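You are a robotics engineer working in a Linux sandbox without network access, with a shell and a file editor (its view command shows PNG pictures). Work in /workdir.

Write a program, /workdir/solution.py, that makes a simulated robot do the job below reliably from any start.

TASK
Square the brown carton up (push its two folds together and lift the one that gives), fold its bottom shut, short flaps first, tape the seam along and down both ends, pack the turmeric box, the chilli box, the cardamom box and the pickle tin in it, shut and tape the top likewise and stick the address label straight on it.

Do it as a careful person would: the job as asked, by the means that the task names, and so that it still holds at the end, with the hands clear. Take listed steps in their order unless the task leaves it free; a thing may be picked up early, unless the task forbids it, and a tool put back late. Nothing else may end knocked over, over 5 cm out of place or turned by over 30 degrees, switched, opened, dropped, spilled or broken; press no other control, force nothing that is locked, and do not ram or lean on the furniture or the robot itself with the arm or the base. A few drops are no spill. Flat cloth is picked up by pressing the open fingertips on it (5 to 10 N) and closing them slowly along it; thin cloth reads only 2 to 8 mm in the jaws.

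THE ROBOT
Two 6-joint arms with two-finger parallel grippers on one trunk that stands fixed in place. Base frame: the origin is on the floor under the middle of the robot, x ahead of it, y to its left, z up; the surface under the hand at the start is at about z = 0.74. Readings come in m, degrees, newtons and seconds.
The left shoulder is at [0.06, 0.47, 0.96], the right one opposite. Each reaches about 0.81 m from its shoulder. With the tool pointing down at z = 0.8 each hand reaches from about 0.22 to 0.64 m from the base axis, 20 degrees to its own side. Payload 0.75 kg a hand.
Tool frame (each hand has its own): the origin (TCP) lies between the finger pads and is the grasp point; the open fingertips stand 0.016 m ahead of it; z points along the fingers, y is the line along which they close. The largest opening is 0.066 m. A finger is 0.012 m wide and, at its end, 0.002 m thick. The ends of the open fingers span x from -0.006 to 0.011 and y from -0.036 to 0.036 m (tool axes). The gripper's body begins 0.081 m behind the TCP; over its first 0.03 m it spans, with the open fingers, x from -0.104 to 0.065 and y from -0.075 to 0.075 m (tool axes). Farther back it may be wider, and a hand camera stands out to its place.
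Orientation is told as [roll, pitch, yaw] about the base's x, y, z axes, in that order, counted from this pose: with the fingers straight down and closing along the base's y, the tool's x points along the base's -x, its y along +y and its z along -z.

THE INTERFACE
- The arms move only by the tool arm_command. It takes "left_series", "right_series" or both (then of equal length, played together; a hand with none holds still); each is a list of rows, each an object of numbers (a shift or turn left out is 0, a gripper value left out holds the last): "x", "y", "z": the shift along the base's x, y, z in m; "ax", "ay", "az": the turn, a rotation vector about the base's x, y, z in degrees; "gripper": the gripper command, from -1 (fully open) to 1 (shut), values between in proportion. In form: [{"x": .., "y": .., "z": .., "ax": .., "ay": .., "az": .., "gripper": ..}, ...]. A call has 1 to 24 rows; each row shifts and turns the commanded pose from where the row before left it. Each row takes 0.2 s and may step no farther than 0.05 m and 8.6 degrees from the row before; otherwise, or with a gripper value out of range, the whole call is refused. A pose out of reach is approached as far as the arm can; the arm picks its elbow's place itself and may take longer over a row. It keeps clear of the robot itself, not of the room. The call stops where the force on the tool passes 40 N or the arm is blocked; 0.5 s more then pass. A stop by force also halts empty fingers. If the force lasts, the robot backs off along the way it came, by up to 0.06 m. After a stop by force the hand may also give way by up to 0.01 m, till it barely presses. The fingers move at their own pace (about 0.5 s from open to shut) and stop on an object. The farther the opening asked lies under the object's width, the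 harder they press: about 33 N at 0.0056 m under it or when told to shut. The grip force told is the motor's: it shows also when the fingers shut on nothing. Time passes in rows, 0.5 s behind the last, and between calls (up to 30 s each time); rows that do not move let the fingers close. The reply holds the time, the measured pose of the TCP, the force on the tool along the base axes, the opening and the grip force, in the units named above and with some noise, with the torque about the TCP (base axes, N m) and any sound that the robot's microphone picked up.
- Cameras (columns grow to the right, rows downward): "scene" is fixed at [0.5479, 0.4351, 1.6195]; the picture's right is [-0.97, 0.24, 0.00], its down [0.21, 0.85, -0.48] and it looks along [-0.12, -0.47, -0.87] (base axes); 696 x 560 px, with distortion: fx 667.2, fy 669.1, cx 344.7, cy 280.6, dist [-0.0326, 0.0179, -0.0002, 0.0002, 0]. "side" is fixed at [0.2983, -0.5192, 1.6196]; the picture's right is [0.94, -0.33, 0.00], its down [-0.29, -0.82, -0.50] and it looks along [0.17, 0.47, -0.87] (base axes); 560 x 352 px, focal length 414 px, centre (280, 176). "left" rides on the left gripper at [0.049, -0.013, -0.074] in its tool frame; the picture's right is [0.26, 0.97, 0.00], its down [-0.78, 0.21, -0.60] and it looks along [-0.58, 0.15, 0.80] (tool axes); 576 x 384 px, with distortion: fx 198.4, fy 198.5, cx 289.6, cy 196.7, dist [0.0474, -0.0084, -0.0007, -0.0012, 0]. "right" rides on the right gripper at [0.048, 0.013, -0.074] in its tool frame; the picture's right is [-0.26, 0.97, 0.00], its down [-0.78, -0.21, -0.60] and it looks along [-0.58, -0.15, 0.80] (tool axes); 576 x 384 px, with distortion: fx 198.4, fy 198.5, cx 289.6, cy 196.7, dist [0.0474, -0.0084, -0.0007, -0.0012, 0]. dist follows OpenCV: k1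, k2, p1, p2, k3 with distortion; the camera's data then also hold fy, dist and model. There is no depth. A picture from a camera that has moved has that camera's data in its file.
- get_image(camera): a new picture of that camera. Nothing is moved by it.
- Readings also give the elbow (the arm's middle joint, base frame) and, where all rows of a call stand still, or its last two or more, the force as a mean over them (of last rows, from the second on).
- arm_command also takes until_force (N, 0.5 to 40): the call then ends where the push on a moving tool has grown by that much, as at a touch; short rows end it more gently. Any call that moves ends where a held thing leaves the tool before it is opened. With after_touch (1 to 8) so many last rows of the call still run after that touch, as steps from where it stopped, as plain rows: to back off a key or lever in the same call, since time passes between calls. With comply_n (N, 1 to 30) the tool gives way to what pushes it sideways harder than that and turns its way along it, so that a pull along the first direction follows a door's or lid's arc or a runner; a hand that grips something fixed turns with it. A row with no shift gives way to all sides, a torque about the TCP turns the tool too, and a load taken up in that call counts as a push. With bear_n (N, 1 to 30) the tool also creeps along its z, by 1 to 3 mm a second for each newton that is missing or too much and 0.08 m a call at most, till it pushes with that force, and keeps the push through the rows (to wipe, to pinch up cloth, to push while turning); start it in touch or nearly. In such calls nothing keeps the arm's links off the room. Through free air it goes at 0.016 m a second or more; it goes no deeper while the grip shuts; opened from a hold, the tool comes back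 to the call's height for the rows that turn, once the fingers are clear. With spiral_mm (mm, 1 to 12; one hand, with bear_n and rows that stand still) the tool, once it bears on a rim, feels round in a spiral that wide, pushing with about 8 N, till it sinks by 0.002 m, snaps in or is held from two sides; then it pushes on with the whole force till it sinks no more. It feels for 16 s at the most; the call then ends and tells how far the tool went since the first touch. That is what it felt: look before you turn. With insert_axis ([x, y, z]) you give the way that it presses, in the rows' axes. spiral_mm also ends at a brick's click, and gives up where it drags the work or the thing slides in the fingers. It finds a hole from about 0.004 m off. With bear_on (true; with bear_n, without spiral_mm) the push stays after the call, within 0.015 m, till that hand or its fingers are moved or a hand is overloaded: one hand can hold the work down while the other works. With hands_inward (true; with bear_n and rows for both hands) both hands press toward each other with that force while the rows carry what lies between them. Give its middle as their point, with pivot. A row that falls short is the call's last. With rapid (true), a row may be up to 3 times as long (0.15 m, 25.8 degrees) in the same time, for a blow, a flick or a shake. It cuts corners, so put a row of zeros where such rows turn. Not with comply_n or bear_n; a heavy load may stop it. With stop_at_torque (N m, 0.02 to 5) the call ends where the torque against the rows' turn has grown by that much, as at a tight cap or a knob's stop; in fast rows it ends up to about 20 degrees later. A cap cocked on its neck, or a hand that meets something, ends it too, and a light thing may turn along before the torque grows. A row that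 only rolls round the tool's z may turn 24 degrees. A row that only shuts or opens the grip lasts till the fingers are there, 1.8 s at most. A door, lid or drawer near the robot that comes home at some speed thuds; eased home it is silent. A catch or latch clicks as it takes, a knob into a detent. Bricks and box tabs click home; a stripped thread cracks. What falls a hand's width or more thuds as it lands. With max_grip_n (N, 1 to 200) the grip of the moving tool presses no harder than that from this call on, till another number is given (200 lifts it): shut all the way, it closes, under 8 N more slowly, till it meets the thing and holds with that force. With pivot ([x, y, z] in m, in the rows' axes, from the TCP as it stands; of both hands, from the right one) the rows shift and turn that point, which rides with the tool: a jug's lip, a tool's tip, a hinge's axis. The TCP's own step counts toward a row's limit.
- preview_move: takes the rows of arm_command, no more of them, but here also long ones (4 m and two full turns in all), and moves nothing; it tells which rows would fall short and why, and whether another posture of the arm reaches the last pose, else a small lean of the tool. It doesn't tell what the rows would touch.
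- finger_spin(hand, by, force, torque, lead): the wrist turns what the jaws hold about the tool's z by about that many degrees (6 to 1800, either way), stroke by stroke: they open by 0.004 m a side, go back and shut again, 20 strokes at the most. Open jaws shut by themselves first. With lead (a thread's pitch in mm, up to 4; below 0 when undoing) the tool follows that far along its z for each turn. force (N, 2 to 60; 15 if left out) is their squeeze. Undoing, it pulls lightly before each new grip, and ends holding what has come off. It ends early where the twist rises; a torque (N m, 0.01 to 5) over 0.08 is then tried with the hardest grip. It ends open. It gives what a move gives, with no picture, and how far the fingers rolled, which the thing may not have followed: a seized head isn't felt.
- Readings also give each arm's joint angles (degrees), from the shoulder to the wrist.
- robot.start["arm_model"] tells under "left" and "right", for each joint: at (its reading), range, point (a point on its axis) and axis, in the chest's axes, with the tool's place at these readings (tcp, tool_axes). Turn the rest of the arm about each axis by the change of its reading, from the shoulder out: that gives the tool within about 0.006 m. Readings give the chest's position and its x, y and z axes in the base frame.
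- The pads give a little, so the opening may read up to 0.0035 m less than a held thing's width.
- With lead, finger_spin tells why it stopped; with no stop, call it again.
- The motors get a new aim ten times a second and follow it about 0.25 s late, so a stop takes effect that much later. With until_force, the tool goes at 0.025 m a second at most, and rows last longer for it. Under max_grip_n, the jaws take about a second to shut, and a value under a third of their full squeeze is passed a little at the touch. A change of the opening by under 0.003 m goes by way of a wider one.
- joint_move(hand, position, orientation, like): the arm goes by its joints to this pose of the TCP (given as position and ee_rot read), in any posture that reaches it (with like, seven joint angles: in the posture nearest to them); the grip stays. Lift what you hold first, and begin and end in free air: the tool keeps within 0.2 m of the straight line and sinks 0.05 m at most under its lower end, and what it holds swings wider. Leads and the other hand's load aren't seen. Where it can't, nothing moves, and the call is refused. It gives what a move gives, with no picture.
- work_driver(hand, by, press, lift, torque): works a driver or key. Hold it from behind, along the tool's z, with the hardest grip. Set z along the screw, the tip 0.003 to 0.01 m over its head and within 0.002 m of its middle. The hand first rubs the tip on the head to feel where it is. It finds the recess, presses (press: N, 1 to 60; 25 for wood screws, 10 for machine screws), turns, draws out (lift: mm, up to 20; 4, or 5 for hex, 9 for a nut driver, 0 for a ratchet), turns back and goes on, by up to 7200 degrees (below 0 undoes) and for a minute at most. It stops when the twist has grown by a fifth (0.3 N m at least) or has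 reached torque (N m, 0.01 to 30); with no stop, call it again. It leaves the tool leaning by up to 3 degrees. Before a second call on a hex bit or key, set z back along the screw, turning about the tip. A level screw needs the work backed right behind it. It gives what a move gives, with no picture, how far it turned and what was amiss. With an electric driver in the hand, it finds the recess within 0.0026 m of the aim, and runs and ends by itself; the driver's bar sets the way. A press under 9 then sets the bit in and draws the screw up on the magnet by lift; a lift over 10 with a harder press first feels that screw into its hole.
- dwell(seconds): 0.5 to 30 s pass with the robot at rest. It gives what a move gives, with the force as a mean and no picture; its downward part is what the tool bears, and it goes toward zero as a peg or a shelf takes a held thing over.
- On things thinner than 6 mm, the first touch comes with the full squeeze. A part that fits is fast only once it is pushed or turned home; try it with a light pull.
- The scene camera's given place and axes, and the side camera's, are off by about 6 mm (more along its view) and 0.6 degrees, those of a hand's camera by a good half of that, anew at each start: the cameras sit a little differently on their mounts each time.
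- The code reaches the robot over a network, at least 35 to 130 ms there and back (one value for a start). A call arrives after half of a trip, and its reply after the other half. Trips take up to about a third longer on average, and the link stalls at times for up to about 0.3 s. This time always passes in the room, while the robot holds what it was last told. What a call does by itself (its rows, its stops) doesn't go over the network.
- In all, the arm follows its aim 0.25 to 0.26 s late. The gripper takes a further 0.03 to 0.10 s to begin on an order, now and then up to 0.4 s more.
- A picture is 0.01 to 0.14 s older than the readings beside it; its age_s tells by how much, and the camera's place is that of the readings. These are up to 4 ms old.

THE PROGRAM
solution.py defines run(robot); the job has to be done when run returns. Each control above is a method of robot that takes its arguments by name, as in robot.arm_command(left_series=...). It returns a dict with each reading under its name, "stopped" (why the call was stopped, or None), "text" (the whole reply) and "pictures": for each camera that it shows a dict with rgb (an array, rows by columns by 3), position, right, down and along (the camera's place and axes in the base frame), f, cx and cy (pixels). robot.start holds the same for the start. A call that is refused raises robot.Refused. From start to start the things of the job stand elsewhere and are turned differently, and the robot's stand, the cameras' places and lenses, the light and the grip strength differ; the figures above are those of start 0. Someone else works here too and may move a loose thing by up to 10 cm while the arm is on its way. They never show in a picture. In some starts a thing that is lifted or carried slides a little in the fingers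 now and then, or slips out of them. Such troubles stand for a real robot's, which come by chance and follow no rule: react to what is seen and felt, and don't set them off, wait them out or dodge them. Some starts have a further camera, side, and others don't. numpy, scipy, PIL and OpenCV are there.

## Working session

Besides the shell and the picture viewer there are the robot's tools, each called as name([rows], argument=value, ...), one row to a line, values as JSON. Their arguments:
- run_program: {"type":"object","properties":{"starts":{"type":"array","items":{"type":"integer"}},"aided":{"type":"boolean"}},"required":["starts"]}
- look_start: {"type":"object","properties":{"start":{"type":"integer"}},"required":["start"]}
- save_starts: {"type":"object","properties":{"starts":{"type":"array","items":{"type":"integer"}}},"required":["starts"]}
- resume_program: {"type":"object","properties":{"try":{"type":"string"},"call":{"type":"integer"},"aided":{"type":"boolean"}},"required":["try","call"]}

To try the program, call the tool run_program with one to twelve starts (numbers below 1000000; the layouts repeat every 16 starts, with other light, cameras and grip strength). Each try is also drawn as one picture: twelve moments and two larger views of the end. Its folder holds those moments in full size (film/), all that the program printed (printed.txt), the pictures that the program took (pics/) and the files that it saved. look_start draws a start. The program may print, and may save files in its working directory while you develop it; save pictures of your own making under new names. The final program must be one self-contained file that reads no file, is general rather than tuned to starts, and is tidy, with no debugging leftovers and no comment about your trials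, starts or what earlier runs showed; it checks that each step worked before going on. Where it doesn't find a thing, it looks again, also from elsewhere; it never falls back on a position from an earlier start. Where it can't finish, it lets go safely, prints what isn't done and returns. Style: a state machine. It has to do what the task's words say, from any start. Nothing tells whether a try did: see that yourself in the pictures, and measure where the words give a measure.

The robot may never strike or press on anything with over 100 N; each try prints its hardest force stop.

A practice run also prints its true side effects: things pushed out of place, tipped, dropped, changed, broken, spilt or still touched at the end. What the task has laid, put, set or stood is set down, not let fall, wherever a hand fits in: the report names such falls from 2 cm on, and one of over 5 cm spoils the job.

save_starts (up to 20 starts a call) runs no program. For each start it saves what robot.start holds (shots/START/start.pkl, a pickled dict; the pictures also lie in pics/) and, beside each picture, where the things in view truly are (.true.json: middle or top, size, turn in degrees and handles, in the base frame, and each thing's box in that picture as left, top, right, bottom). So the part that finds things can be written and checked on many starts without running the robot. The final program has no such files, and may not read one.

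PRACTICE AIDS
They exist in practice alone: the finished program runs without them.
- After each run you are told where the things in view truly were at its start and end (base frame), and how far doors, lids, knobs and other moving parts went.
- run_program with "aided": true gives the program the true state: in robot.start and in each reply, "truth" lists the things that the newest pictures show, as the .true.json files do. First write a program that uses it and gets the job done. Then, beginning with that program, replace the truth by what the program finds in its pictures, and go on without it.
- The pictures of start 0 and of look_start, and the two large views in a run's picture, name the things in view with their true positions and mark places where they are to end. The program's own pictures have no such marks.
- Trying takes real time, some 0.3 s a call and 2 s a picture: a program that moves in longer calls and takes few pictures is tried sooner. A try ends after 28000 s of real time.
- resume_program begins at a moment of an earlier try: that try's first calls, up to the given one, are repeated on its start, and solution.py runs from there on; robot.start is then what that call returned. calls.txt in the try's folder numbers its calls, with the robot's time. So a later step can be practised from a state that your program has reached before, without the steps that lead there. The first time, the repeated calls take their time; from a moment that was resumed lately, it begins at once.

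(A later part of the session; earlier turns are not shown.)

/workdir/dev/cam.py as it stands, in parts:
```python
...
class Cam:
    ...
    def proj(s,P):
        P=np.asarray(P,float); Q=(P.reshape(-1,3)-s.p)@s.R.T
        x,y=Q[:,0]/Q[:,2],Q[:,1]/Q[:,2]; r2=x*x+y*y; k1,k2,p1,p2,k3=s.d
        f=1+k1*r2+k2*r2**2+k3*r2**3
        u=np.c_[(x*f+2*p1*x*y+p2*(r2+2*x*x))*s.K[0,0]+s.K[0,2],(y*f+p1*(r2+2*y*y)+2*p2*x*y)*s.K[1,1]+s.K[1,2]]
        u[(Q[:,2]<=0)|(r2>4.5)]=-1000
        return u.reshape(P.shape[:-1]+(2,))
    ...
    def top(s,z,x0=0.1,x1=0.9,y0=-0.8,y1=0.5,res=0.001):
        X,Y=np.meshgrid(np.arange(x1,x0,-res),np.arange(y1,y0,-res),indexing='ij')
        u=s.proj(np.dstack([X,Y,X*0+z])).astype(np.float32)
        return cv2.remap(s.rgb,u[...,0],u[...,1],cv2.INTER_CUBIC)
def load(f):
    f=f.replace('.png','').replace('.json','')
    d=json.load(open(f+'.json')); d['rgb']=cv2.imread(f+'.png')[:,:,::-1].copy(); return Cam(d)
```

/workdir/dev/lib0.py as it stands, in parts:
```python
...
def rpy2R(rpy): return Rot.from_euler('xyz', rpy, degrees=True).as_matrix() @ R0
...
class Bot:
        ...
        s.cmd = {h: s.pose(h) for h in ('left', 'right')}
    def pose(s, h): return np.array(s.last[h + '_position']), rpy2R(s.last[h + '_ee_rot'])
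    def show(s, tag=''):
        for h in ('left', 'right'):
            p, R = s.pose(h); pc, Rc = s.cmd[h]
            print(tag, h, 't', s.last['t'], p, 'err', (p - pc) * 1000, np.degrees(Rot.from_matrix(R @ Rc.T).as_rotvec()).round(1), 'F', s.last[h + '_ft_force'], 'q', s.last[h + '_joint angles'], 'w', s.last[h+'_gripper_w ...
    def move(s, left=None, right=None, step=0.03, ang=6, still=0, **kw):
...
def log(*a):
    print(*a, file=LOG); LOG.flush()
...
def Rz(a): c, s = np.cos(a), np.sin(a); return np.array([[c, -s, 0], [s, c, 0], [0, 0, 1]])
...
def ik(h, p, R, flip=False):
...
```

run_program(starts=[0,3,11], aided=true)

```text
start 0: the program ran to its end; ended at 86 s after 68 calls; force stops 0; side effects: none; picture: runs/004_start0/film.png
truly, at the start (base frame, m): brown carton middle [0.446, -0.085, 0.742], turned -90.0 degrees; turmeric box middle [0.313, 0.108, 0.757], turned -90.0 degrees; brown carton inside top [0.401, -0.085, 0.828], turned -90.0 degrees; chilli box middle [0.371, 0.229, 0.757], turned -142.0 degrees; cardamom box middle [0.453, 0.101, 0.755], turned 70.0 degrees; pickle tin middle [0.473, 0.26, 0.761], turned 174.0 degrees; address label middle [0.566, 0.165, 0.815], turned -90.0 degrees; brown carton left bottom flap middle [0.356, -0.05, 0.749], turned to 0.0 degrees (shut 90.0, open 0.0); brown carton front bottom flap middle [0.352, -0.085, 0.742], turned to 0.0 degrees (shut 90.0, open 0.0); brown carton left wall middle [0.446, -0.05, 0.749], turned to 2.0 degrees (shut 90.0, open 0.0); brown carton back bottom flap middle [0.352, -0.255, 0.752], turned to 0.0 degrees (shut 90.0, open 0.0); brown carton back wall middle [0.446, -0.255, 0.752], turned to 178.0 degrees (shut 90.0, open 0.0); brown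 carton left top flap middle [0.536, -0.05, 0.749], turned to 0.0 degrees (shut 90.0, open 0.0); brown carton front top flap middle [0.54, -0.085, 0.742], turned to 0.0 degrees (shut 90.0, open 0.0); brown carton back top flap middle [0.54, -0.255, 0.752], turned to 0.0 degrees (shut 90.0, open 0.0); label feeder middle [0.592, 0.165, 0.777], turned -90.0 degrees
truly, at the end (base frame, m): brown carton middle [0.446, -0.085, 0.742], turned -90.0 degrees; turmeric box middle [0.313, 0.108, 0.757], turned -90.0 degrees; brown carton inside top [0.401, -0.085, 0.828], turned -90.0 degrees; chilli box middle [0.371, 0.229, 0.757], turned -142.0 degrees; cardamom box middle [0.453, 0.101, 0.755], turned 70.0 degrees; pickle tin middle [0.473, 0.26, 0.761], turned 174.0 degrees; address label middle [0.566, 0.165, 0.815], turned -90.0 degrees; red tape gun middle [0.455, -0.506, 0.769], turned 10.0 degrees
truly, parts that move: brown carton left bottom flap turns from 90 (shut) to 0 (open) degrees: 0 at the start, 0 to 0 on the way, 0 at the end; brown carton front bottom flap turns from 90 (shut) to 0 (open) degrees: 0 at the start, 0 to 0 on the way, 0 at the end; brown carton left wall turns from 90 (shut) to 0 (open) degrees: 2 at the start, 2 to 2 on the way, 2 at the end; brown carton back bottom flap turns from 90 (shut) to 0 (open) degrees: 0 at the start, 0 to 0 on the way, 0 at the end; brown carton back wall turns from 90 (shut) to 0 (open) degrees: 178 at the start, 178 to 178 on the way, 178 at the end; brown carton left top flap turns from 90 (shut) to 0 (open) degrees: 0 at the start, 0 to 0 on the way, 0 at the end; brown carton front top flap turns from 90 (shut) to 0 (open) degrees: 0 at the start, 0 to 0 on the way, 0 at the end; brown carton back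 top flap turns from 90 (shut) to 0 (open) degrees: 0 at the start, 0 to 0 on the way, 0 at the end

start 3: the program ran to its end; ended at 81 s after 68 calls; force stops 0; side effects: none; picture: runs/004_start3/film.png
truly, at the start (base frame, m): brown carton middle [0.509, -0.007, 0.742], turned -90.0 degrees; turmeric box middle [0.318, 0.113, 0.757], turned -31.0 degrees; brown carton inside top [0.464, -0.007, 0.828], turned -90.0 degrees; chilli box middle [0.377, 0.314, 0.757], turned -90.0 degrees; cardamom box middle [0.412, 0.184, 0.755], turned -91.0 degrees; pickle tin middle [0.616, 0.351, 0.761], turned -14.0 degrees; address label middle [0.539, 0.225, 0.815], turned -91.0 degrees; label feeder middle [0.565, 0.225, 0.777], turned -91.0 degrees; brown carton front bottom flap middle [0.415, -0.007, 0.742], turned to 0.0 degrees (shut 90.0, open 0.0); brown carton left bottom flap middle [0.419, 0.028, 0.749], turned to 0.0 degrees (shut 90.0, open 0.0); brown carton back bottom flap middle [0.417, -0.177, 0.752], turned to 0.0 degrees (shut 90.0, open 0.0); brown carton right bottom flap middle [0.421, -0.212, 0.745], turned to -0.0 degrees (shut 90.0, open 0.0); brown carton left wall middle [0.509, 0.028, 0.749], turned to 2.0 degrees (shut 90.0, open 0.0); brown carton back wall middle [0.511, -0.177, 0.752], turned to 178.0 degrees (shut 90.0, open 0.0); brown carton right wall middle [0.511, -0.212, 0.745], turned to 2.0 degrees (shut 90.0, open 0.0); brown carton left top flap middle [0.599, 0.029, 0.749], turned to 0.0 degrees (shut 90.0, open 0.0)
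truly, at the end (base frame, m): brown carton middle [0.509, -0.007, 0.742], turned -90.0 degrees; turmeric box middle [0.318, 0.113, 0.757], turned -31.0 degrees; brown carton inside top [0.464, -0.007, 0.828], turned -90.0 degrees; chilli box middle [0.377, 0.314, 0.757], turned -90.0 degrees; cardamom box middle [0.412, 0.184, 0.755], turned -91.0 degrees; pickle tin middle [0.616, 0.351, 0.761], turned -14.0 degrees; address label middle [0.539, 0.225, 0.815], turned -91.0 degrees; red tape gun middle [0.503, -0.467, 0.769], turned 21.0 degrees
truly, parts that move: brown carton front bottom flap turns from 90 (shut) to 0 (open) degrees: 0 at the start, 0 to 0 on the way, 0 at the end; brown carton left bottom flap turns from 90 (shut) to 0 (open) degrees: 0 at the start, 0 to 0 on the way, 0 at the end; brown carton back bottom flap turns from 90 (shut) to 0 (open) degrees: 0 at the start, 0 to 0 on the way, 0 at the end; brown carton right bottom flap turns from 90 (shut) to 0 (open) degrees: -0 at the start, -0 to -0 on the way, -0 at the end; brown carton left wall turns from 90 (shut) to 0 (open) degrees: 2 at the start, 2 to 2 on the way, 2 at the end; brown carton back wall turns from 90 (shut) to 0 (open) degrees: 178 at the start, 178 to 178 on the way, 178 at the end; brown carton right wall turns from 90 (shut) to 0 (open) degrees: 2 at the start, 2 to 2 on the way, 2 at the end; brown carton left top flap turns from 90 (shut) to 0 (open) degrees: 0 at the start, 0 to 0 on the way, 0 at the end

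start 11: the program ran to its end; ended at 90 s after 68 calls; force stops 0; side effects: none; picture: runs/004_start11/film.png
truly, at the start (base frame, m): brown carton middle [0.446, -0.085, 0.742], turned -90.0 degrees; turmeric box middle [0.285, 0.101, 0.757], turned -86.0 degrees; brown carton inside top [0.401, -0.085, 0.828], turned -90.0 degrees; chilli box middle [0.465, 0.156, 0.757], turned -125.0 degrees; cardamom box middle [0.471, 0.298, 0.755], turned 8.0 degrees; pickle tin middle [0.367, 0.317, 0.761], turned -64.0 degrees; address label middle [0.566, 0.165, 0.815], turned -90.0 degrees; brown carton left bottom flap middle [0.356, -0.05, 0.749], turned to 0.0 degrees (shut 90.0, open 0.0); brown carton front bottom flap middle [0.352, -0.085, 0.742], turned to 0.0 degrees (shut 90.0, open 0.0); brown carton left wall middle [0.446, -0.05, 0.749], turned to 2.0 degrees (shut 90.0, open 0.0); brown carton back bottom flap middle [0.352, -0.255, 0.752], turned to 0.0 degrees (shut 90.0, open 0.0); brown carton left top flap middle [0.536, -0.05, 0.749], turned to 0.0 degrees (shut 90.0, open 0.0); brown carton front top flap middle [0.54, -0.085, 0.742], turned to 0.0 degrees (shut 90.0, open 0.0); brown carton back wall middle [0.446, -0.255, 0.752], turned to 178.0 degrees (shut 90.0, open 0.0); brown carton right bottom flap middle [0.356, -0.29, 0.745], turned to -0.0 degrees (shut 90.0, open 0.0); brown carton right wall middle [0.446, -0.29, 0.745], turned to 2.0 degrees (shut 90.0, open 0.0)
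truly, at the end (base frame, m): brown carton middle [0.446, -0.085, 0.742], turned -90.0 degrees; turmeric box middle [0.285, 0.101, 0.757], turned -86.0 degrees; brown carton inside top [0.401, -0.085, 0.828], turned -90.0 degrees; chilli box middle [0.465, 0.156, 0.757], turned -125.0 degrees; cardamom box middle [0.471, 0.298, 0.755], turned 8.0 degrees; pickle tin middle [0.367, 0.317, 0.761], turned -64.0 degrees; address label middle [0.566, 0.165, 0.815], turned -90.0 degrees; red tape gun middle [0.455, -0.506, 0.769], turned 10.0 degrees
truly, parts that move: brown carton left bottom flap turns from 90 (shut) to 0 (open) degrees: 0 at the start, 0 to 0 on the way, 0 at the end; brown carton front bottom flap turns from 90 (shut) to 0 (open) degrees: 0 at the start, 0 to 0 on the way, 0 at the end; brown carton left wall turns from 90 (shut) to 0 (open) degrees: 2 at the start, 2 to 2 on the way, 2 at the end; brown carton back bottom flap turns from 90 (shut) to 0 (open) degrees: 0 at the start, 0 to 0 on the way, 0 at the end; brown carton left top flap turns from 90 (shut) to 0 (open) degrees: 0 at the start, 0 to 0 on the way, 0 at the end; brown carton front top flap turns from 90 (shut) to 0 (open) degrees: 0 at the start, 0 to 0 on the way, 0 at the end; brown carton back wall turns from 90 (shut) to 0 (open) degrees: 178 at the start, 178 to 178 on the way, 178 at the end; brown carton right bottom flap turns from 90 (shut) to 0 (open) degrees: -0 at the start, -0 to -0 on the way, -0 at the end
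```

```bash
cd /workdir; ls -la runs runs/00[456]*/ | head -50; head -12 runs/004*/log.txt
```

```text
runs:
total 28
drwxr-xr-x 7 agent agent 4096 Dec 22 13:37 .
drwxr-xr-x 8 agent agent 4096 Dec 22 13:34 ..
drwxr-xr-x 4 agent agent 4096 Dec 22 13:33 002_start0
drwxr-xr-x 4 agent agent 4096 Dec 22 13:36 003_start0
drwxr-xr-x 4 agent agent 4096 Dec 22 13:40 004_start0
drwxr-xr-x 4 agent agent 4096 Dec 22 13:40 004_start11
drwxr-xr-x 4 agent agent 4096 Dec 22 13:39 004_start3

runs/004_start0/:
total 26304
drwxr-xr-x 4 agent agent     4096 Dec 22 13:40 .
drwxr-xr-x 7 agent agent     4096 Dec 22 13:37 ..
-rw-r--r-- 1 agent agent     1414 Jan  1  1970 calls.txt
drwxr-xr-x 2 agent agent     4096 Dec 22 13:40 film
-rw-r--r-- 1 agent agent  1110171 Jan  1  1970 film.png
-rw-r--r-- 1 agent agent     5586 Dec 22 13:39 log.txt
drwxr-xr-x 2 agent agent     4096 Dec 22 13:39 pics
-rw-r--r-- 1 agent agent        0 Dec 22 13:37 printed.txt
-rw-r--r-- 1 agent agent 25781811 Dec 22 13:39 rec.pkl
-rw-r--r-- 1 agent agent     6724 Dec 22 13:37 solution.py

runs/004_start11/:
total 26380
drwxr-xr-x 4 agent agent     4096 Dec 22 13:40 .
drwxr-xr-x 7 agent agent     4096 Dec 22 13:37 ..
-rw-r--r-- 1 agent agent     1415 Jan  1  1970 calls.txt
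drwxr-xr-x 2 agent agent     4096 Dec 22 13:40 film
-rw-r--r-- 1 agent agent  1190618 Jan  1  1970 film.png
-rw-r--r-- 1 agent agent     5589 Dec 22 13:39 log.txt
drwxr-xr-x 2 agent agent     4096 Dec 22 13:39 pics
-rw-r--r-- 1 agent agent        0 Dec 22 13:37 printed.txt
-rw-r--r-- 1 agent agent 25783944 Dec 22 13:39 rec.pkl
-rw-r--r-- 1 agent agent     6724 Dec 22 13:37 solution.py

runs/004_start3/:
total 26280
drwxr-xr-x 4 agent agent     4096 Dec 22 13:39 .
drwxr-xr-x 7 agent agent     4096 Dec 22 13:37 ..
-rw-r--r-- 1 agent agent     1415 Jan  1  1970 calls.txt
drwxr-xr-x 2 agent agent     4096 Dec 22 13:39 film
-rw-r--r-- 1 agent agent  1089181 Jan  1  1970 film.png
-rw-r--r-- 1 agent agent     5561 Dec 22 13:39 log.txt
drwxr-xr-x 2 agent agent     4096 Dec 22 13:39 pics
-rw-r--r-- 1 agent agent        0 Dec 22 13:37 printed.txt
-rw-r--r-- 1 agent agent 25783432 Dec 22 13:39 rec.pkl
-rw-r--r-- 1 agent agent     6724 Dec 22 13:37 solution.py
==> runs/004_start0/log.txt <==
0 r t 6.2 [ 0.3539 -0.1932  0.9037] err [-3. -3.  0.] [0.1 1.6 0.4] F [-3.8, -6.6, 0.2] q [ 50  12   0 107 -18  58   4] w 0.0657  
   ik [ 51.1  12.5 106.5 -19.4  57.    6.1]
1 r t 7.9 [ 0.3232 -0.1788  1.0179] err [-3. -1. -7.] [-0.4  1.6  0.8] F [-0.8, -0.5, -4.7] q [47  9  0 87  1 87  8] w 0.0657  
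   ik [47.7  8.2 86.3  0.  87.1  9.5]
2 r t 9.9 [ 0.4433 -0.1603  0.9072] err [-6. -2.  1.] [-0.   1.9 -0.7] F [-14.1, -11.1, -2.3] q [ 40  48   0  47  -3 106 -36] w 0.0657  
   ik [ 40.4  48.1  46.   -4.7 104.5 -36.3]
3 r t 13.0 [ 0.3891 -0.3322  0.9201] err [-2.  2.  2.] [ 1.   1.3 -0.3] F [7.6, 1.3, -1.5] q [ -3  14   0 117  54  74 -53] w 0.0657  
   ik [ -2.9  13.5 117.2  53.1  73.3 -53.7]
4 r t 15.0 [ 0.4819 -0.2361  1.0042] err [-3.  0.  1.] [ 0.6  0.3 -0.1] F [-10.8, -4.7, -3.4] q [22 22  0 73 18 82  8] w 0.0657  
   ik [21.6 22.5 71.7 17.8 82.4  8.7]
5 r t 18.3 [ 0.4008 -0.1791  0.966 ] err [ 0.  0. -3.] [-0.1  2.  -0.7] F [6.0, 6.1, 1.2] q [ 47  25   0  74 -15  90 -42] w 0.0657  
   ik [ 47.6  24.1  75.8 -16.1  88.6 -41.6]

==> runs/004_start11/log.txt <==
0 r t 6.4 [ 0.3536 -0.1977  0.908 ] err [-3. -7.  5.] [0.4 1.4 0.2] F [-4.2, -5.8, 1.0] q [ 50  11   0 107 -18  58   4] w 0.0658  
   ik [ 51.1  12.5 106.5 -19.4  57.    6.1]
1 r t 8.1 [ 0.3278 -0.177   1.0218] err [ 2.  1. -3.] [-0.3  1.4  0.6] F [-0.3, -0.1, -4.1] q [47  9  0 85  1 88  8] w 0.0658  
   ik [47.7  8.2 86.3  0.  87.1  9.5]
2 r t 10.4 [ 0.4474 -0.1573  0.9087] err [-2.  1.  3.] [ 0.2  1.9 -0.6] F [-8.6, -6.5, -0.2] q [ 40  49   0  44  -3 107 -36] w 0.0658  
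   ik [ 40.4  48.1  46.   -4.7 104.5 -36.3]
3 r t 13.6 [ 0.3875 -0.332   0.9197] err [-4.  2.  2.] [ 0.8  1.4 -0.3] F [8.0, 0.9, -2.6] q [ -3  13   0 118  54  74 -53] w 0.0658  
   ik [ -2.9  13.5 117.2  53.1  73.3 -53.7]
4 r t 15.7 [ 0.4832 -0.2374  1.0034] err [-2. -1.  1.] [ 0.6  0.3 -0.2] F [-9.1, -3.8, -3.3] q [21 22  0 72 18 82  8] w 0.0658  
   ik [21.6 22.5 71.7 17.8 82.4  8.7]
5 r t 19.1 [ 0.4018 -0.1796  0.966 ] err [ 1. -0. -3.] [-0.   2.6 -0.9] F [6.7, 6.6, 0.2] q [ 47  26   0  73 -14  91 -43] w 0.0658  
   ik [ 47.6  24.1  75.8 -16.1  88.6 -41.6]

==> runs/004_start3/log.txt <==
0 r t 6.6 [ 0.4169 -0.1173  0.9015] err [-3. -5. -2.] [ 0.5  1.5 -0.1] F [-5.6, -8.5, -0.3] q [ 50  29   0  80 -16  67   1] w 0.0663  
   ik [ 51.1  29.9  78.7 -17.6  66.9   2.4]
1 r t 8.3 [ 0.3866 -0.1008  1.0265] err [-3. -1.  1.] [0.4 1.  0.5] F [-9.1, -9.1, -4.7] q [48 30  0 53  1 99 10] w 0.0663  
   ik [48.3 30.4 52.7  0.  98.5 10.2]
2 r t 10.8 [ 0.454  -0.2569  0.9221] err [-0. -1.  4.] [ 0.9  0.4 -0.5] F [0.3, 0.1, 3.7] q [  8  23   0 101  57  70 -43] w 0.0663  
   ik [  8.1  23.5 100.8  56.5  69.7 -42.9]
3 r t 12.6 [ 0.4565 -0.1822  0.9026] err [-6. -4. -7.] [ 0.2  1.1 -0.2] F [-1.3, -0.5, -2.4] q [22 23  0 98 49 53 -6] w 0.0663  
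   ik [22.  23.2 96.8 48.4 53.5 -5.4]
4 r t 14.5 [ 0.3918 -0.1928  0.9467] err [ 1. -2. -3.] [ 0.5  1.  -0.2] F [7.5, 3.9, -1.5] q [ 32   0   0 123  46  26 -18] w 0.0663  
   ik [ 32.4  -0.4 123.2  44.2  25.1 -16.7]
5 r t 17.5 [ 0.4359 -0.1147  1.0256] err [ 2. -4.  1.] [-0.8 -0.5 -0. ] F [-9.5, -10.0, -4.8] q [ 43  35   0  45   0 100  90] w 0.0663  
   ik [43.4 35.  44.8  1.1 99.5 90. ]
```

```bash
cd /workdir && df -h . | tail -1; cat > dev/c1.py <<'E'
import sys,os; sys.path.insert(0,'/workdir/dev'); os.chdir('/tmp')
exec(open('/workdir/dev/lib0.py').read())
from cam import *
st,rec=pickle.load(open('/workdir/runs/004_start0/rec.pkl','rb'))
P=np.array([[.309,.035,.746],[.583,.035,.746],[.583,-.375,.752],[.309,-.375,.752]])
pts=np.vstack([np.linspace(P[i],P[(i+1)%4],30) for i in range(4)])
ims=[]
for r in rec[1:5]+rec[17:19]:
    c=Cam(r[1]['pictures'][r[0]]); im=c.rgb[:,:,::-1].copy()
    for u in c.proj(pts): cv2.circle(im,tuple(np.int32(u)),1,(0,255,0),-1)
    ims.append(im)
cv2.imwrite('/workdir/v/a.png',np.vstack([np.hstack(ims[:3]),np.hstack(ims[3:])]))
c=Cam(rec[0][1]['pictures']['scene']); cv2.imwrite('/workdir/v/b.png',c.top(0.752,0.28,0.62,-0.41,0.07,0.0004)[:,:,::-1])
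E
python3 dev/c1.py
```

```text
/dev/vda        252G  1.6G   80G   2% /
```

View /workdir/v/a.png

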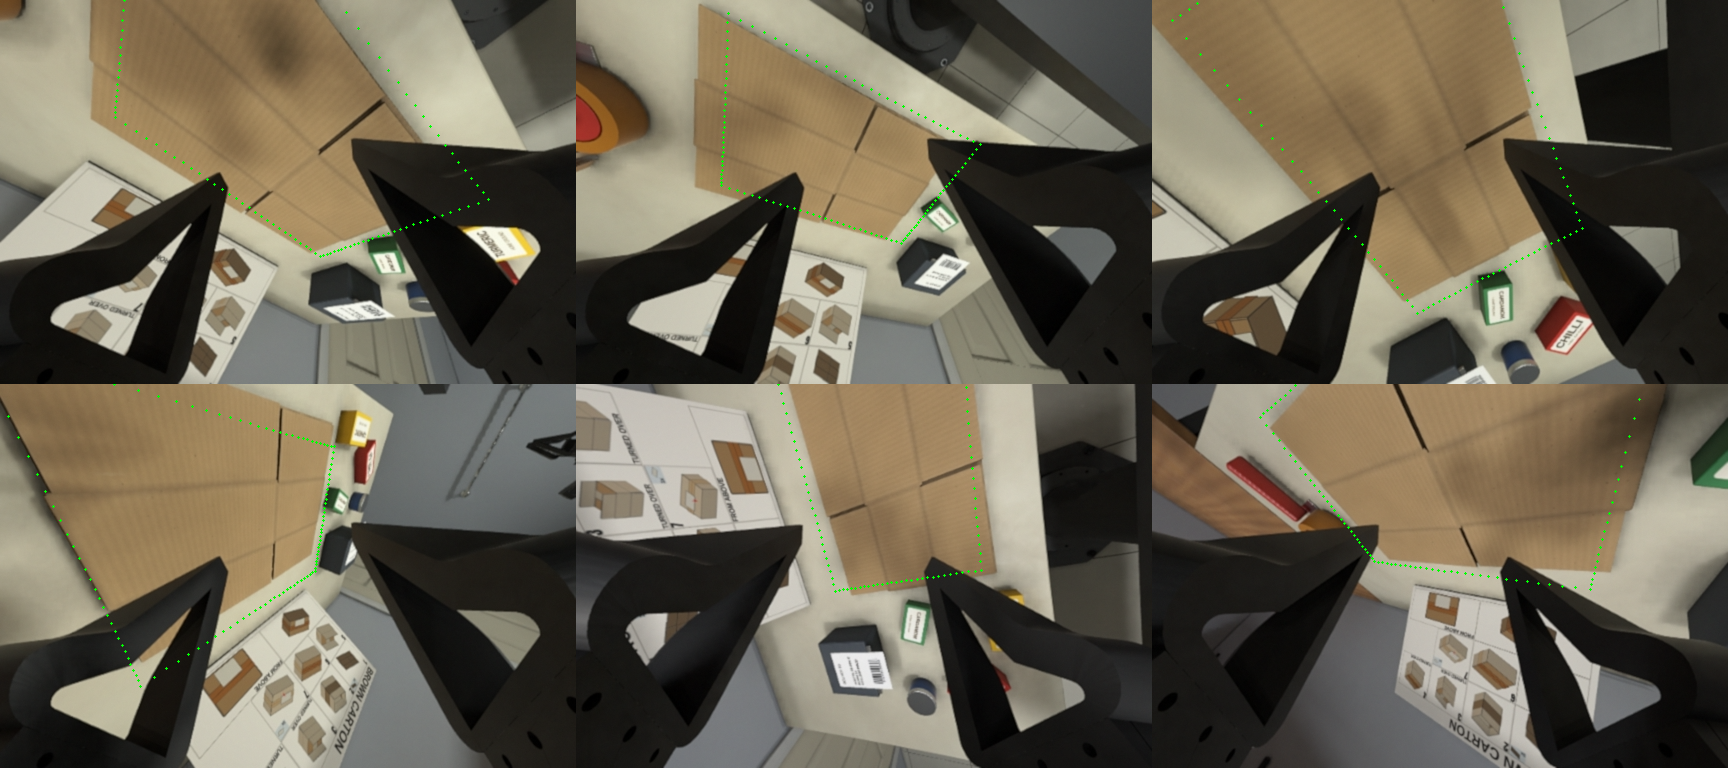

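View /workdir/v/b.png

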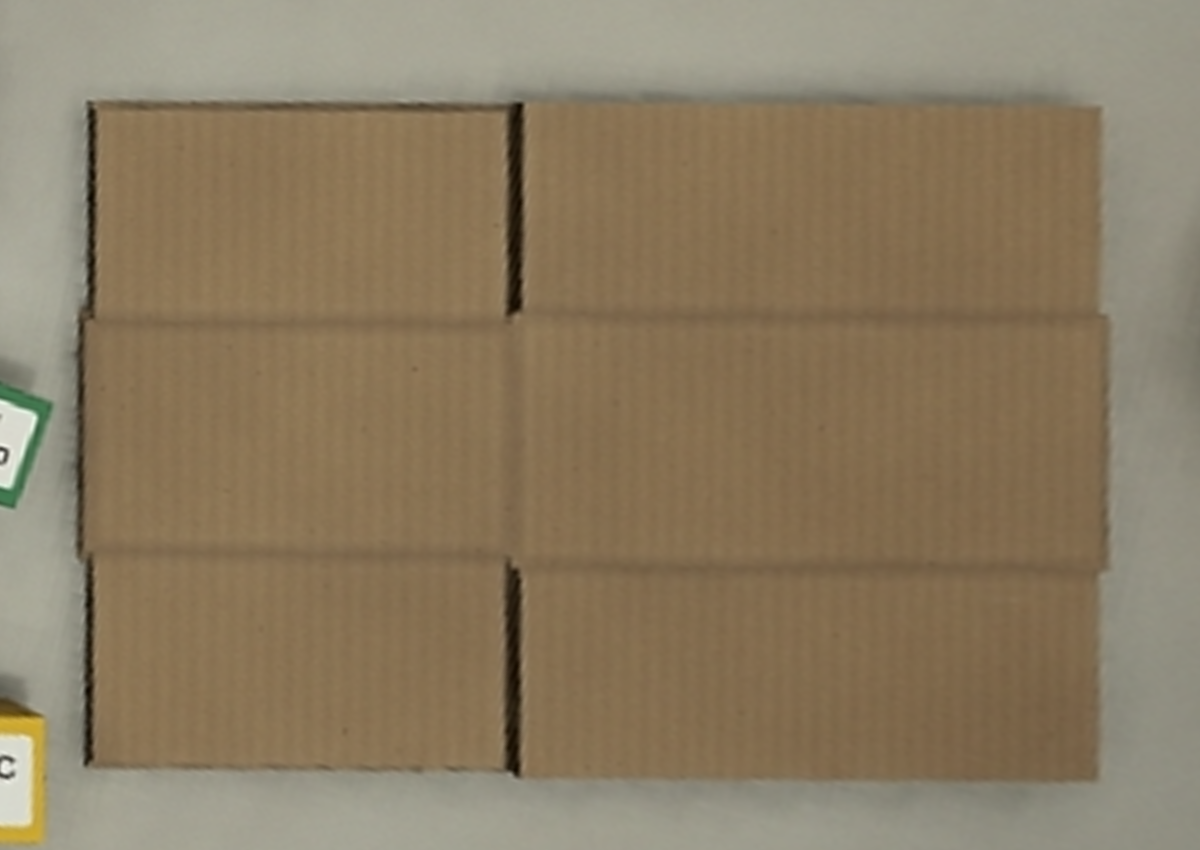

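```bash
cd /workdir && cat > dev/c2.py <<'E'
import sys,os; sys.path.insert(0,'/workdir/dev'); os.chdir('/tmp')
exec(open('/workdir/dev/lib0.py').read())
from cam import *
from scipy.optimize import least_squares
def outline(c,yaw):
    # carton coords: x across, y along (0 at front wall centre)
    segs=[([-.1345,-.286,.7535],[-.1345,-.054,.7535],[-1,0,0]),([.1345,-.286,.7535],[.1345,-.054,.7535],[1,0,0]),
          ([-.1345,-.046,.7435],[-.1345,.116,.7435],[-1,0,0]),([.1345,-.046,.7435],[.1345,.116,.7435],[1,0,0]),
          ([-.13,-.2865,.7535],[-.055,-.2865,.7535],[0,-1,0]),([.13,-.2865,.7535],[.055,-.2865,.7535],[0,-1,0]),([-.046,-.29,.7535],[.046,-.29,.7535],[0,-1,0]),
          ([-.126,.1165,.747],[-.055,.1165,.747],[0,1,0]),([.126,.1165,.747],[.055,.1165,.747],[0,1,0]),([-.044,.12,.747],[.044,.12,.747],[0,1,0])]
    sl=[([-.125,-.05,.752],[-.056,-.05,.752],[0,1,0]),([.125,-.05,.752],[.056,-.05,.752],[0,1,0])]
    P=[];N=[];K=[]
    for k,S in enumerate((segs,sl)):
      for a,b,n in S:
        m=int(np.linalg.norm(np.subtract(a,b))/.005); P+=list(np.linspace(a,b,m)); N+=[n]*m; K+=[k]*m
    R=Rz(np.radians(yaw+90)); return np.array(P)@R.T+[c[0],c[1],0],np.array(N)@R.T,np.array(K)
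def moved(c,x,piv):
    import copy; d=copy.copy(c); Q=Rot.from_rotvec(x[3:]).as_matrix(); d.p=piv+x[:3]+Q@(c.p-piv); d.R=c.R@Q.T; return d
def pnp(c,piv,P,N,K):
    f=c.rgb.astype(np.float32)+1; x=np.zeros(6)
    for W in (30,30,16,8,4,3):
        d=moved(c,x,piv); u=d.proj(P); T=np.cross(N,[0,0,1]); t=d.proj(P+T*1e-4)-u; n=np.c_[t[:,1],-t[:,0]]; n/=np.linalg.norm(n,axis=1)[:,None]+1e-12
        n*=np.sign(((d.proj(P+N*1e-4)-u)*n).sum(1))[:,None]
        s=np.arange(-W-6,W+6.01,.5); uv=(u[:,None]+n[:,None]*s[None,:,None]).astype(np.float32)
        v=cv2.remap(f,uv[...,0],uv[...,1],cv2.INTER_LINEAR)+1e-3
        L=v.sum(2); ch=(v[...,0]-v[...,2])/L; card=(ch>.13)&(ch<.3)&(L>150); tab=(ch<.11)&(L>220)
        g=np.linalg.norm(v[:,2:]-v[:,:-2],axis=2); g=np.pad(g,((0,0),(1,1)))
        sc=g*np.roll(card,4,1)*np.roll(card,8,1)*np.roll(tab,11,1)*(np.roll(L,4,1)>.85*np.roll(L,10,1))
        sc2=np.maximum(np.minimum(np.roll(L,11,1),np.roll(L,-11,1))-cv2.blur(L,(7,1))-70,0)*np.roll(card,11,1)*np.roll(card,-11,1)
        sc=np.where(K[:,None]==1,sc2,sc); sc[:,:12]=0; sc[:,-12:]=0
        j=sc.argmax(1); ok=sc.max(1)>8; tgt=u+n*s[j][:,None]
        def res(x): return np.r_[((moved(c,x,piv).proj(P[ok])-tgt[ok])*n[ok]).sum(1),x[:3]/.02,x[3:]/.1]
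        r=least_squares(res,x,loss='soft_l1' if W>10 else 'cauchy',f_scale=max(.7,W/8)); x=r.x
    sd=np.sqrt(np.diag(np.linalg.inv(r.jac.T@r.jac)))*2
    return x,sd,ok.sum(),np.median(np.abs(r.fun))
out={}
for s in (0,3,11):
    st,rec=pickle.load(open(f'/workdir/runs/004_start{s}/rec.pkl','rb'))
    t=[t for t in st['truth'] if t['name']=='brown carton'][0]
    P,N,K=outline(t['centre'],t['yaw']+(0.5 if s==3 else 0))
    for r in rec[1:]:
        h=r[0]; c=Cam(r[1]['pictures'][h]); piv=np.array(r[2][h+'_position']); R=rpy2R(r[2][h+'_ee_rot'])
        x,sd,n,e=pnp(c,piv,P,N,K); q=np.delete(r[2][h+'_joint angles'],2)
        out.setdefault((s,h),[]).append((q,x,sd,R,ik(h,*r[3])))
        if s==0: print(h[0],q.round(0),(x[:3]*1e3).round(1),np.degrees(x[3:]).round(1),'tool',(x[:3]@R*1e3).round(1),np.degrees(x[3:]@R).round(1),'sd %.1f %.2f'%(sd[:3].max()*1e3,np.degrees(sd[3:].max())),n,e.round(2))
pickle.dump(out,open('/workdir/dev/pnp.pkl','wb'))
E
python3 dev/c2.py
```

```text
r [ 50.  12. 107. -18.  58.   4.] [0.  6.6 2. ] [ 1.5 -0.2  0.6] tool [-5.6  3.1 -2.6] [-0.7 -1.5 -0.2] sd 40.3 11.40 22 0.0
r [47.  9. 87.  1. 87.  8.] [0. 6. 1.] [ 4.4 -0.2  1.7] tool [-3.7  4.7 -1.1] [-3.2 -3.  -1.9] sd 52.6 11.45 23 0.0
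r [ 40.  48.  47.  -3. 106. -36.] [ 0.  10.3  1.1] [ 1.8 -0.2  1.4] tool [-9.2  2.9 -3.8] [ 0.3 -1.6 -1.7] sd 40.3 14.14 15 0.06
r [ -3.  14. 117.  54.  74. -53.] [0.  1.4 1.7] [ 0.8 -1.1  0.9] tool [-0.7  2.1  0.1] [-0.6 -0.2 -1.5] sd 40.0 9.60 13 0.01
r [22. 22. 73. 18. 82.  8.] [0.  5.6 1.8] [ 3.8 -0.4  1.3] tool [-1.1  5.8  0. ] [-3.7 -0.7 -1.6] sd 50.1 11.20 15 0.0
r [ 47.  25.  74. -15.  90. -42.] [0.  7.  1.3] [ 2.5 -0.3  1.7] tool [-6.4 -0.2 -3.3] [ 0.8 -2.6 -1.3] sd 46.9 12.09 14 0.0
r [ 26.  -0. 101.  17.  72. -77.] [-0.   4.6  2.6] [ 3.4 -0.7  1.3] tool [-5.1 -0.7 -1.1] [ 0.8 -3.3 -1.4] sd 45.7 10.69 25 0.03
r [ 24. -18. 140.  50.  31. -28.] [-0.   0.8  0.6] [ 0.3  0.  -0.1] tool [-0.3  0.9  0.1] [-0.3 -0.1  0.2] sd 40.0 9.42 15 0.0
r [42. 11. 82.  0. 87. 88.] [0.  6.  0.2] [ 4.3 -0.   2.1] tool [ 4.3  4.1 -0.2] [-3.   3.1 -2.1] sd 52.2 11.46 25 0.01
r [ 40.  15. 107. -14.  40. 102.] [-0.   6.4  0.6] [ 1.2 -0.1  0.6] tool [5.1 3.9 0. ] [-0.8  1.1 -0.1] sd 40.0 11.41 13 0.03
r [44. 26. 63.  4. 97. 42.] [ 0.   6.3 -0.1] [4.7 0.1 2.1] tool [-0.3  6.3  0.1] [-4.4 -0.1 -2.6] sd 54.1 11.81 25 0.0
r [ 34.  -4. 130.  17.  27.  73.] [0.  3.4 1.1] [ 1.  -0.   0.1] tool [2.7 2.3 0.3] [-0.6  0.7  0.2] sd 40.0 10.86 21 0.0
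r [ 51.  40.  53.  -8.  94. 158.] [-0.   8.9 -2.8] [2.6 0.8 2.7] tool [ 8.8 -2.8  0.9] [ 1.1  2.5 -2.7] sd 52.7 15.07 25 0.06
r [34. 10. 95. 12. 52. 79.] [-0.   5.8  0.3] [ 2.1 -0.   0.7] tool [4.3 3.4 1.8] [-1.3  1.8 -0.2] sd 41.8 11.45 23 0.01
r [56. 16. 84. -1. 82. 99.] [ 0.   7.7 -1.2] [4.1 0.3 1.4] tool [5.3 5.6 1. ] [-2.8  3.  -1.4] sd 62.2 15.19 12 0.01
r [ 57.  10.  89. -17.  76. 144.] [ 0.   6.  -0.8] [2.7 0.3 2.7] tool [6.  0.5 0.3] [-0.3  3.3 -1.8] sd 46.3 11.50 23 0.0
l [ 54.  39.  41.   6.  74. 112.] [ 0.  -4.5  0.9] [-2.3 -0.5 -3.3] tool [ 3.8 -2.3  1. ] [0.7 2.9 2.7] sd 41.9 11.65 20 0.03
l [50. 36. 75. 22. 40.  5.] [-0.  -4.4  3.6] [-1.5 -2.1 -5.5] tool [-3.3 -4.6 -0.6] [ 2.5 -0.3  5.5] sd 40.0 17.30 19 0.03
l [48. 30. 66. 39. 54. 73.] [ 0.  -2.7  0.9] [-1.2 -0.6 -2.6] tool [ 1.6 -1.9  1.3] [-0.1  1.8  2.3] sd 40.0 11.70 18 0.0
l [62. 26. 82.  9. 48. 48.] [ 0.  -7.3  3.3] [-2.8 -1.2 -5.2] tool [-1.5 -7.9  0. ] [3.3 0.5 5. ] sd 50.9 13.19 20 0.0
l [62. 41. 61. 10. 51. -9.] [ 0.  -8.7  3.4] [-2.  -1.1 -5. ] tool [-8.5 -3.6  1.2] [ 2.2 -1.8  4.7] sd 43.8 13.46 21 0.1
l [ 68.  35.  73. -14.  41.  -4.] [  0.  -10.7   4.5] [-2.5 -1.3 -6.1] tool [-11.5  -1.4   0.8] [ 2.  -4.2  4.8] sd 58.2 16.90 22 0.02
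l [ 55.  24.  74.  -7.  56. -45.] [-0.1 -3.6  2.7] [-2.2 -1.4 -6. ] tool [-4.   1.5 -1.4] [-0.5 -4.2  5.1] sd 41.3 13.51 23 0.14
l [ 56.  27.  83.  13.  42. -52.] [-0.  -4.5  4. ] [-2.  -2.6 -5.6] tool [-5.7  1.3 -1.4] [-0.1 -2.9  5.8] sd 41.6 20.80 24 0.06
l [ 39.  47.  51.  41.  71. -70.] [ 0.  -0.3  0.3] [-0.1 -3.5 -3.1] tool [-0.4  0.  -0. ] [-0.6  0.9  4.6] sd 40.0 24.03 25 0.0
l [ 78.  44.  62. -46.  61.  47.] [  0.  -10.4   3.1] [-2.2 -0.9 -6.1] tool [-9.1 -5.9 -0.5] [ 3.7 -4.4  3. ] sd 49.7 15.36 18 0.03
l [ 70.  43.  38. -28.  86. -29.] [ -0.8 -74.4 -18.3] [  9.3  29.6 -12.8] tool [-74.4  -1.1  18.3] [30.2 -2.1 14.5] sd 39.8 5.75 14 0.15
l [ 69.  34.  80. -33.  51.  34.] [-0.1 -7.   6.2] [-2.8 -2.2 -6.1] tool [-7.9 -2.6 -4.4] [ 2.3 -5.2  4.1] sd 51.0 17.49 23 0.1
l [ 43.  31.  82.  36.  45. -72.] [-0.  -0.2  0.3] [-0.2 -6.  -1.6] tool [-0.3  0.  -0.1] [-3.9  0.   4.9] sd 40.0 14.50 24 0.02
l [53. 36. 68.  7. 51. 25.] [-0.  -5.5  3.5] [-2.1 -1.6 -5.6] tool [-3.  -5.7 -1. ] [ 3.1 -0.6  5.3] sd 42.3 14.38 18 0.03
l [ 42.  16.  96.  54.  39. -38.] [-0.   1.1 -1. ] [ 0.7 -2.8 -3.7] tool [ 1.1  1.  -0.2] [0.6 0.9 4.6] sd 40.0 21.89 16 0.01
l [ 35.  34.  78.  60.  59. -44.] [ 0.   2.2 -2.6] [ 1.2 -4.3 -2.3] tool [ 2.4  2.4 -0.2] [-2.   0.9  4.5] sd 40.0 18.49 24 0.03
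```

```bash
cd /workdir && cat > dev/c3.py <<'E'
import sys,os; sys.path.insert(0,'/workdir/dev')
from cam import *
np.set_printoptions(precision=2,suppress=True)
for i in range(0,16,2):
    th={}
    for c in ['scene','side','left','right']:
        for t in json.load(open(f'/workdir/shots/{i}/pics/000_{c}.true.json'))['things']: th[t['name']]=t
    p=np.array(th['brown carton inside']['top']); p[2]=.75
    s=''
    for c in ['scene','side','right']:
        C=load(f'/workdir/shots/{i}/pics/000_{c}')
        def col(P):
            u=C.proj(P).round().astype(int); ok=(u>=0).all(1)&(u[:,0]<C.rgb.shape[1])&(u[:,1]<C.rgb.shape[0]); v=C.rgb[u[ok,1],u[ok,0]].astype(float); v=v[v.sum(1)>180]
            return v
        g=np.random.default_rng(0).uniform(-1,1,(2000,3))
        a=np.median(col(p+[.045,-.08,0]+g*[.08,.15,0]),0); v=col(p+[.1,-.08,0]+g*[.15,.4,0]); ch=np.log(v[:,0]/v[:,1]); b=np.median(v[ch<np.log(a[0]/a[1])-.1],0)
        f=lambda a:'%3d %.2f %.2f'%(a[1],np.log(a[0]/a[1]),np.log(a[1]/a[2]))
        s+=f'{c[:2]} card {f(a)} tab {f(b)} | '
    print(i,s)
E
python3 dev/c3.py 2>&1 | grep -v -i warn
```

```text
0 sc card 100 0.19 0.33 tab 146 0.02 0.10 | si card 104 0.18 0.30 tab 156 0.01 0.08 | ri card 128 0.18 0.37 tab 173 0.03 0.15 | 
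2 sc card 113 0.16 0.28 tab 165 -0.01 0.08 | si card 116 0.14 0.30 tab 165 -0.03 0.09 | ri card 138 0.18 0.31 tab 166 0.05 0.10 | 
4 sc card 129 0.22 0.39 tab 180 0.05 0.16 | si card 118 0.22 0.41 tab 157 0.06 0.18 | ri card 133 0.24 0.40 tab 175 0.09 0.18 | 
6 sc card  86 0.25 0.39 tab 130 0.07 0.19 | si card  90 0.25 0.41 tab 132 0.07 0.17 | ri card 128 0.24 0.40 tab 194 0.07 0.17 | 
8 sc card 118 0.18 0.33 tab 166 0.01 0.10 | si card 121 0.20 0.32 tab 179 0.02 0.09 | ri card 103 0.19 0.36 tab 145 0.03 0.12 | 
10 sc card 118 0.18 0.34 tab 145 -0.01 0.14 | si card 127 0.21 0.37 tab 164 0.04 0.14 | ri card 141 0.15 0.31 tab 171 -0.01 0.10 | 
12 sc card  94 0.20 0.31 tab 126 0.02 0.11 | si card 107 0.25 0.33 tab 140 0.07 0.12 | ri card 116 0.28 0.38 tab 155 0.11 0.16 | 
14 sc card  99 0.26 0.42 tab 135 0.08 0.20 | si card 115 0.25 0.41 tab 148 0.09 0.19 | ri card 134 0.23 0.39 tab 172 0.06 0.17 | 
```

```bash
cd /workdir && python3 - <<'E'
s=open('dev/c2.py').read()
s=s.replace("x=np.zeros(6)\n","x=np.zeros(6)\n    u=c.proj(P*.5+P.mean(0)*.5).astype(np.float32); v=cv2.remap(f,u[None,:,0],u[None,:,1],cv2.INTER_LINEAR)[0]; v=v[v.sum(1)>180]; c0=np.median(np.log(v[:,0]/v[:,2]))\n")
s=s.replace("ch=(v[...,0]-v[...,2])/L; card=(ch>.13)&(ch<.3)&(L>150); tab=(ch<.11)&(L>220)","ch=np.log(v[...,0]/v[...,2])-c0; card=(abs(ch)<.17)&(L>150); tab=(ch<-.22)&(L>220)")
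open('dev/c2.py','w').write(s)
E
python3 dev/c2.py
```

```text
r [ 50.  12. 107. -18.  58.   4.] [0.  6.6 2. ] [ 1.5 -0.2  0.6] tool [-5.6  3.1 -2.6] [-0.7 -1.5 -0.2] sd 40.3 11.40 22 0.0
r [47.  9. 87.  1. 87.  8.] [0. 6. 1.] [ 4.4 -0.2  1.7] tool [-3.7  4.7 -1.1] [-3.2 -3.  -1.9] sd 52.6 11.45 23 0.0
r [ 40.  48.  47.  -3. 106. -36.] [ 0.  10.3  1.1] [ 1.8 -0.2  1.4] tool [-9.2  2.9 -3.8] [ 0.3 -1.6 -1.7] sd 40.3 14.14 15 0.06
r [ -3.  14. 117.  54.  74. -53.] [0.  1.4 1.7] [ 0.8 -1.1  0.9] tool [-0.7  2.1  0.1] [-0.6 -0.2 -1.5] sd 40.0 9.60 13 0.01
r [22. 22. 73. 18. 82.  8.] [0.  5.6 1.8] [ 3.8 -0.4  1.3] tool [-1.1  5.8  0. ] [-3.7 -0.7 -1.6] sd 50.1 11.20 15 0.0
r [ 47.  25.  74. -15.  90. -42.] [0.  7.  1.3] [ 2.5 -0.3  1.7] tool [-6.4 -0.2 -3.3] [ 0.8 -2.6 -1.3] sd 46.9 12.09 14 0.0
r [ 26.  -0. 101.  17.  72. -77.] [0.  4.6 2.6] [ 3.4 -0.7  1.3] tool [-5.1 -0.7 -1.1] [ 0.8 -3.3 -1.4] sd 45.7 10.68 25 0.0
r [ 24. -18. 140.  50.  31. -28.] [-0.   0.8  0.6] [ 0.3  0.  -0.1] tool [-0.3  0.9  0.1] [-0.3 -0.1  0.2] sd 40.0 9.42 15 0.0
r [42. 11. 82.  0. 87. 88.] [0.  6.  0.2] [ 4.3 -0.   2.1] tool [ 4.3  4.1 -0.2] [-3.   3.1 -2.1] sd 52.2 11.46 25 0.01
r [ 40.  15. 107. -14.  40. 102.] [-0.   6.4  0.6] [ 1.2 -0.1  0.6] tool [5.1 3.9 0. ] [-0.8  1.1 -0.1] sd 40.0 11.41 13 0.03
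r [44. 26. 63.  4. 97. 42.] [ 0.   6.3 -0.1] [4.7 0.1 2.2] tool [-0.3  6.3  0.1] [-4.4 -0.1 -2.7] sd 54.1 11.81 25 0.0
r [ 34.  -4. 130.  17.  27.  73.] [0.  3.4 1.1] [ 1.  -0.   0.1] tool [2.7 2.3 0.3] [-0.6  0.7  0.2] sd 40.0 10.86 21 0.0
r [ 51.  40.  53.  -8.  94. 158.] [-0.   8.9 -2.8] [2.6 0.8 2.7] tool [ 8.8 -2.8  0.9] [ 1.1  2.5 -2.7] sd 52.7 15.07 25 0.06
r [34. 10. 95. 12. 52. 79.] [-0.   5.8  0.3] [ 2.1 -0.   0.7] tool [4.3 3.4 1.8] [-1.3  1.8 -0.2] sd 41.8 11.45 23 0.01
r [56. 16. 84. -1. 82. 99.] [ 0.   7.7 -1.2] [4.1 0.3 1.4] tool [5.3 5.6 1. ] [-2.8  3.  -1.4] sd 62.2 15.19 12 0.01
r [ 57.  10.  89. -17.  76. 144.] [ 0.   6.  -0.8] [2.7 0.3 2.7] tool [6.  0.5 0.3] [-0.3  3.3 -1.8] sd 46.3 11.50 23 0.0
l [ 54.  39.  41.   6.  74. 112.] [ 0.  -4.5  0.9] [-2.3 -0.5 -3.3] tool [ 3.8 -2.3  1. ] [0.7 2.9 2.7] sd 41.9 11.65 20 0.03
l [50. 36. 75. 22. 40.  5.] [ 0. -0.  0.] [0. 0. 0.] tool [-0. -0.  0.] [0. 0. 0.] sd 40.0 11.46 0 0.0
l [48. 30. 66. 39. 54. 73.] [ 0.  -2.7  0.9] [-1.2 -0.6 -2.6] tool [ 1.6 -1.9  1.3] [-0.1  1.8  2.3] sd 40.0 11.70 18 0.0
l [62. 26. 82.  9. 48. 48.] [1.4 4.5 0.9] [  6.4 -48.1   1.6] tool [-0.9  3.9 -2.6] [-13.1 -42.7  19.1] sd 44.0 6.92 15 0.25
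l [62. 41. 61. 10. 51. -9.] [ -3.7 -14.5  -1.2] [-1.2  5.6 -8.7] tool [-9.5 -8.7  7.6] [9.1 1.9 4.9] sd 44.3 12.95 9 0.13
l [ 68.  35.  73. -14.  41.  -4.] [  0.  -10.7   4.5] [-2.5 -1.3 -6.1] tool [-11.5  -1.4   0.8] [ 2.  -4.2  4.8] sd 58.3 16.92 22 0.04
l [ 55.  24.  74.  -7.  56. -45.] [ 0.  -3.6  2.8] [-2.2 -1.9 -5.8] tool [-4.   1.6 -1.4] [-1. -4.  5.] sd 41.3 15.76 22 0.13
l [ 56.  27.  83.  13.  42. -52.] [-1.7 -7.2  3.9] [ -2.6  18.7 -25.6] tool [-8.3 -0.  -0.2] [ 27.3 -10.1  12.8] sd 52.0 12.14 5 0.09
l [ 39.  47.  51.  41.  71. -70.] [ 0.  -0.3  0.3] [-0.1 -3.4 -3.1] tool [-0.4  0.  -0. ] [-0.5  0.9  4.5] sd 40.0 22.89 25 0.0
l [ 78.  44.  62. -46.  61.  47.] [  0.  -10.4   3.1] [-2.2 -0.9 -6.1] tool [-9.2 -5.9 -0.5] [ 3.7 -4.4  3. ] sd 49.9 15.40 18 0.03
l [ 70.  43.  38. -28.  86. -29.] [ -0.  -54.7 -87.1] [ 0.9 -0.1 -5.5] tool [-56.6 -37.8  77.2] [-0.2 -2.   5.2] sd 79.6 12.28 9 0.14
l [ 69.  34.  80. -33.  51.  34.] [-0.  -6.9  6.2] [-2.7 -2.5 -5.8] tool [-7.9 -2.5 -4.3] [ 1.9 -5.3  3.9] sd 50.8 20.26 23 0.03
l [ 43.  31.  82.  36.  45. -72.] [-0.  -0.2  0.3] [-0.2 -6.1 -1.6] tool [-0.4  0.  -0.1] [-3.9  0.   4.9] sd 40.0 14.49 24 0.0
l [53. 36. 68.  7. 51. 25.] [-0.  -5.5  3.5] [-2.1 -1.6 -5.5] tool [-3.  -5.7 -1. ] [ 3.1 -0.7  5.2] sd 42.3 14.39 18 0.03
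l [ 42.  16.  96.  54.  39. -38.] [-0.   1.1 -1.1] [ 0.7 -2.8 -3.7] tool [ 1.1  1.  -0.2] [0.6 0.9 4.5] sd 40.0 21.73 16 0.01
l [ 35.  34.  78.  60.  59. -44.] [ 0.   2.2 -2.6] [ 1.2 -4.3 -2.3] tool [ 2.4  2.3 -0.2] [-2.   0.9  4.5] sd 40.0 18.50 24 0.03
```

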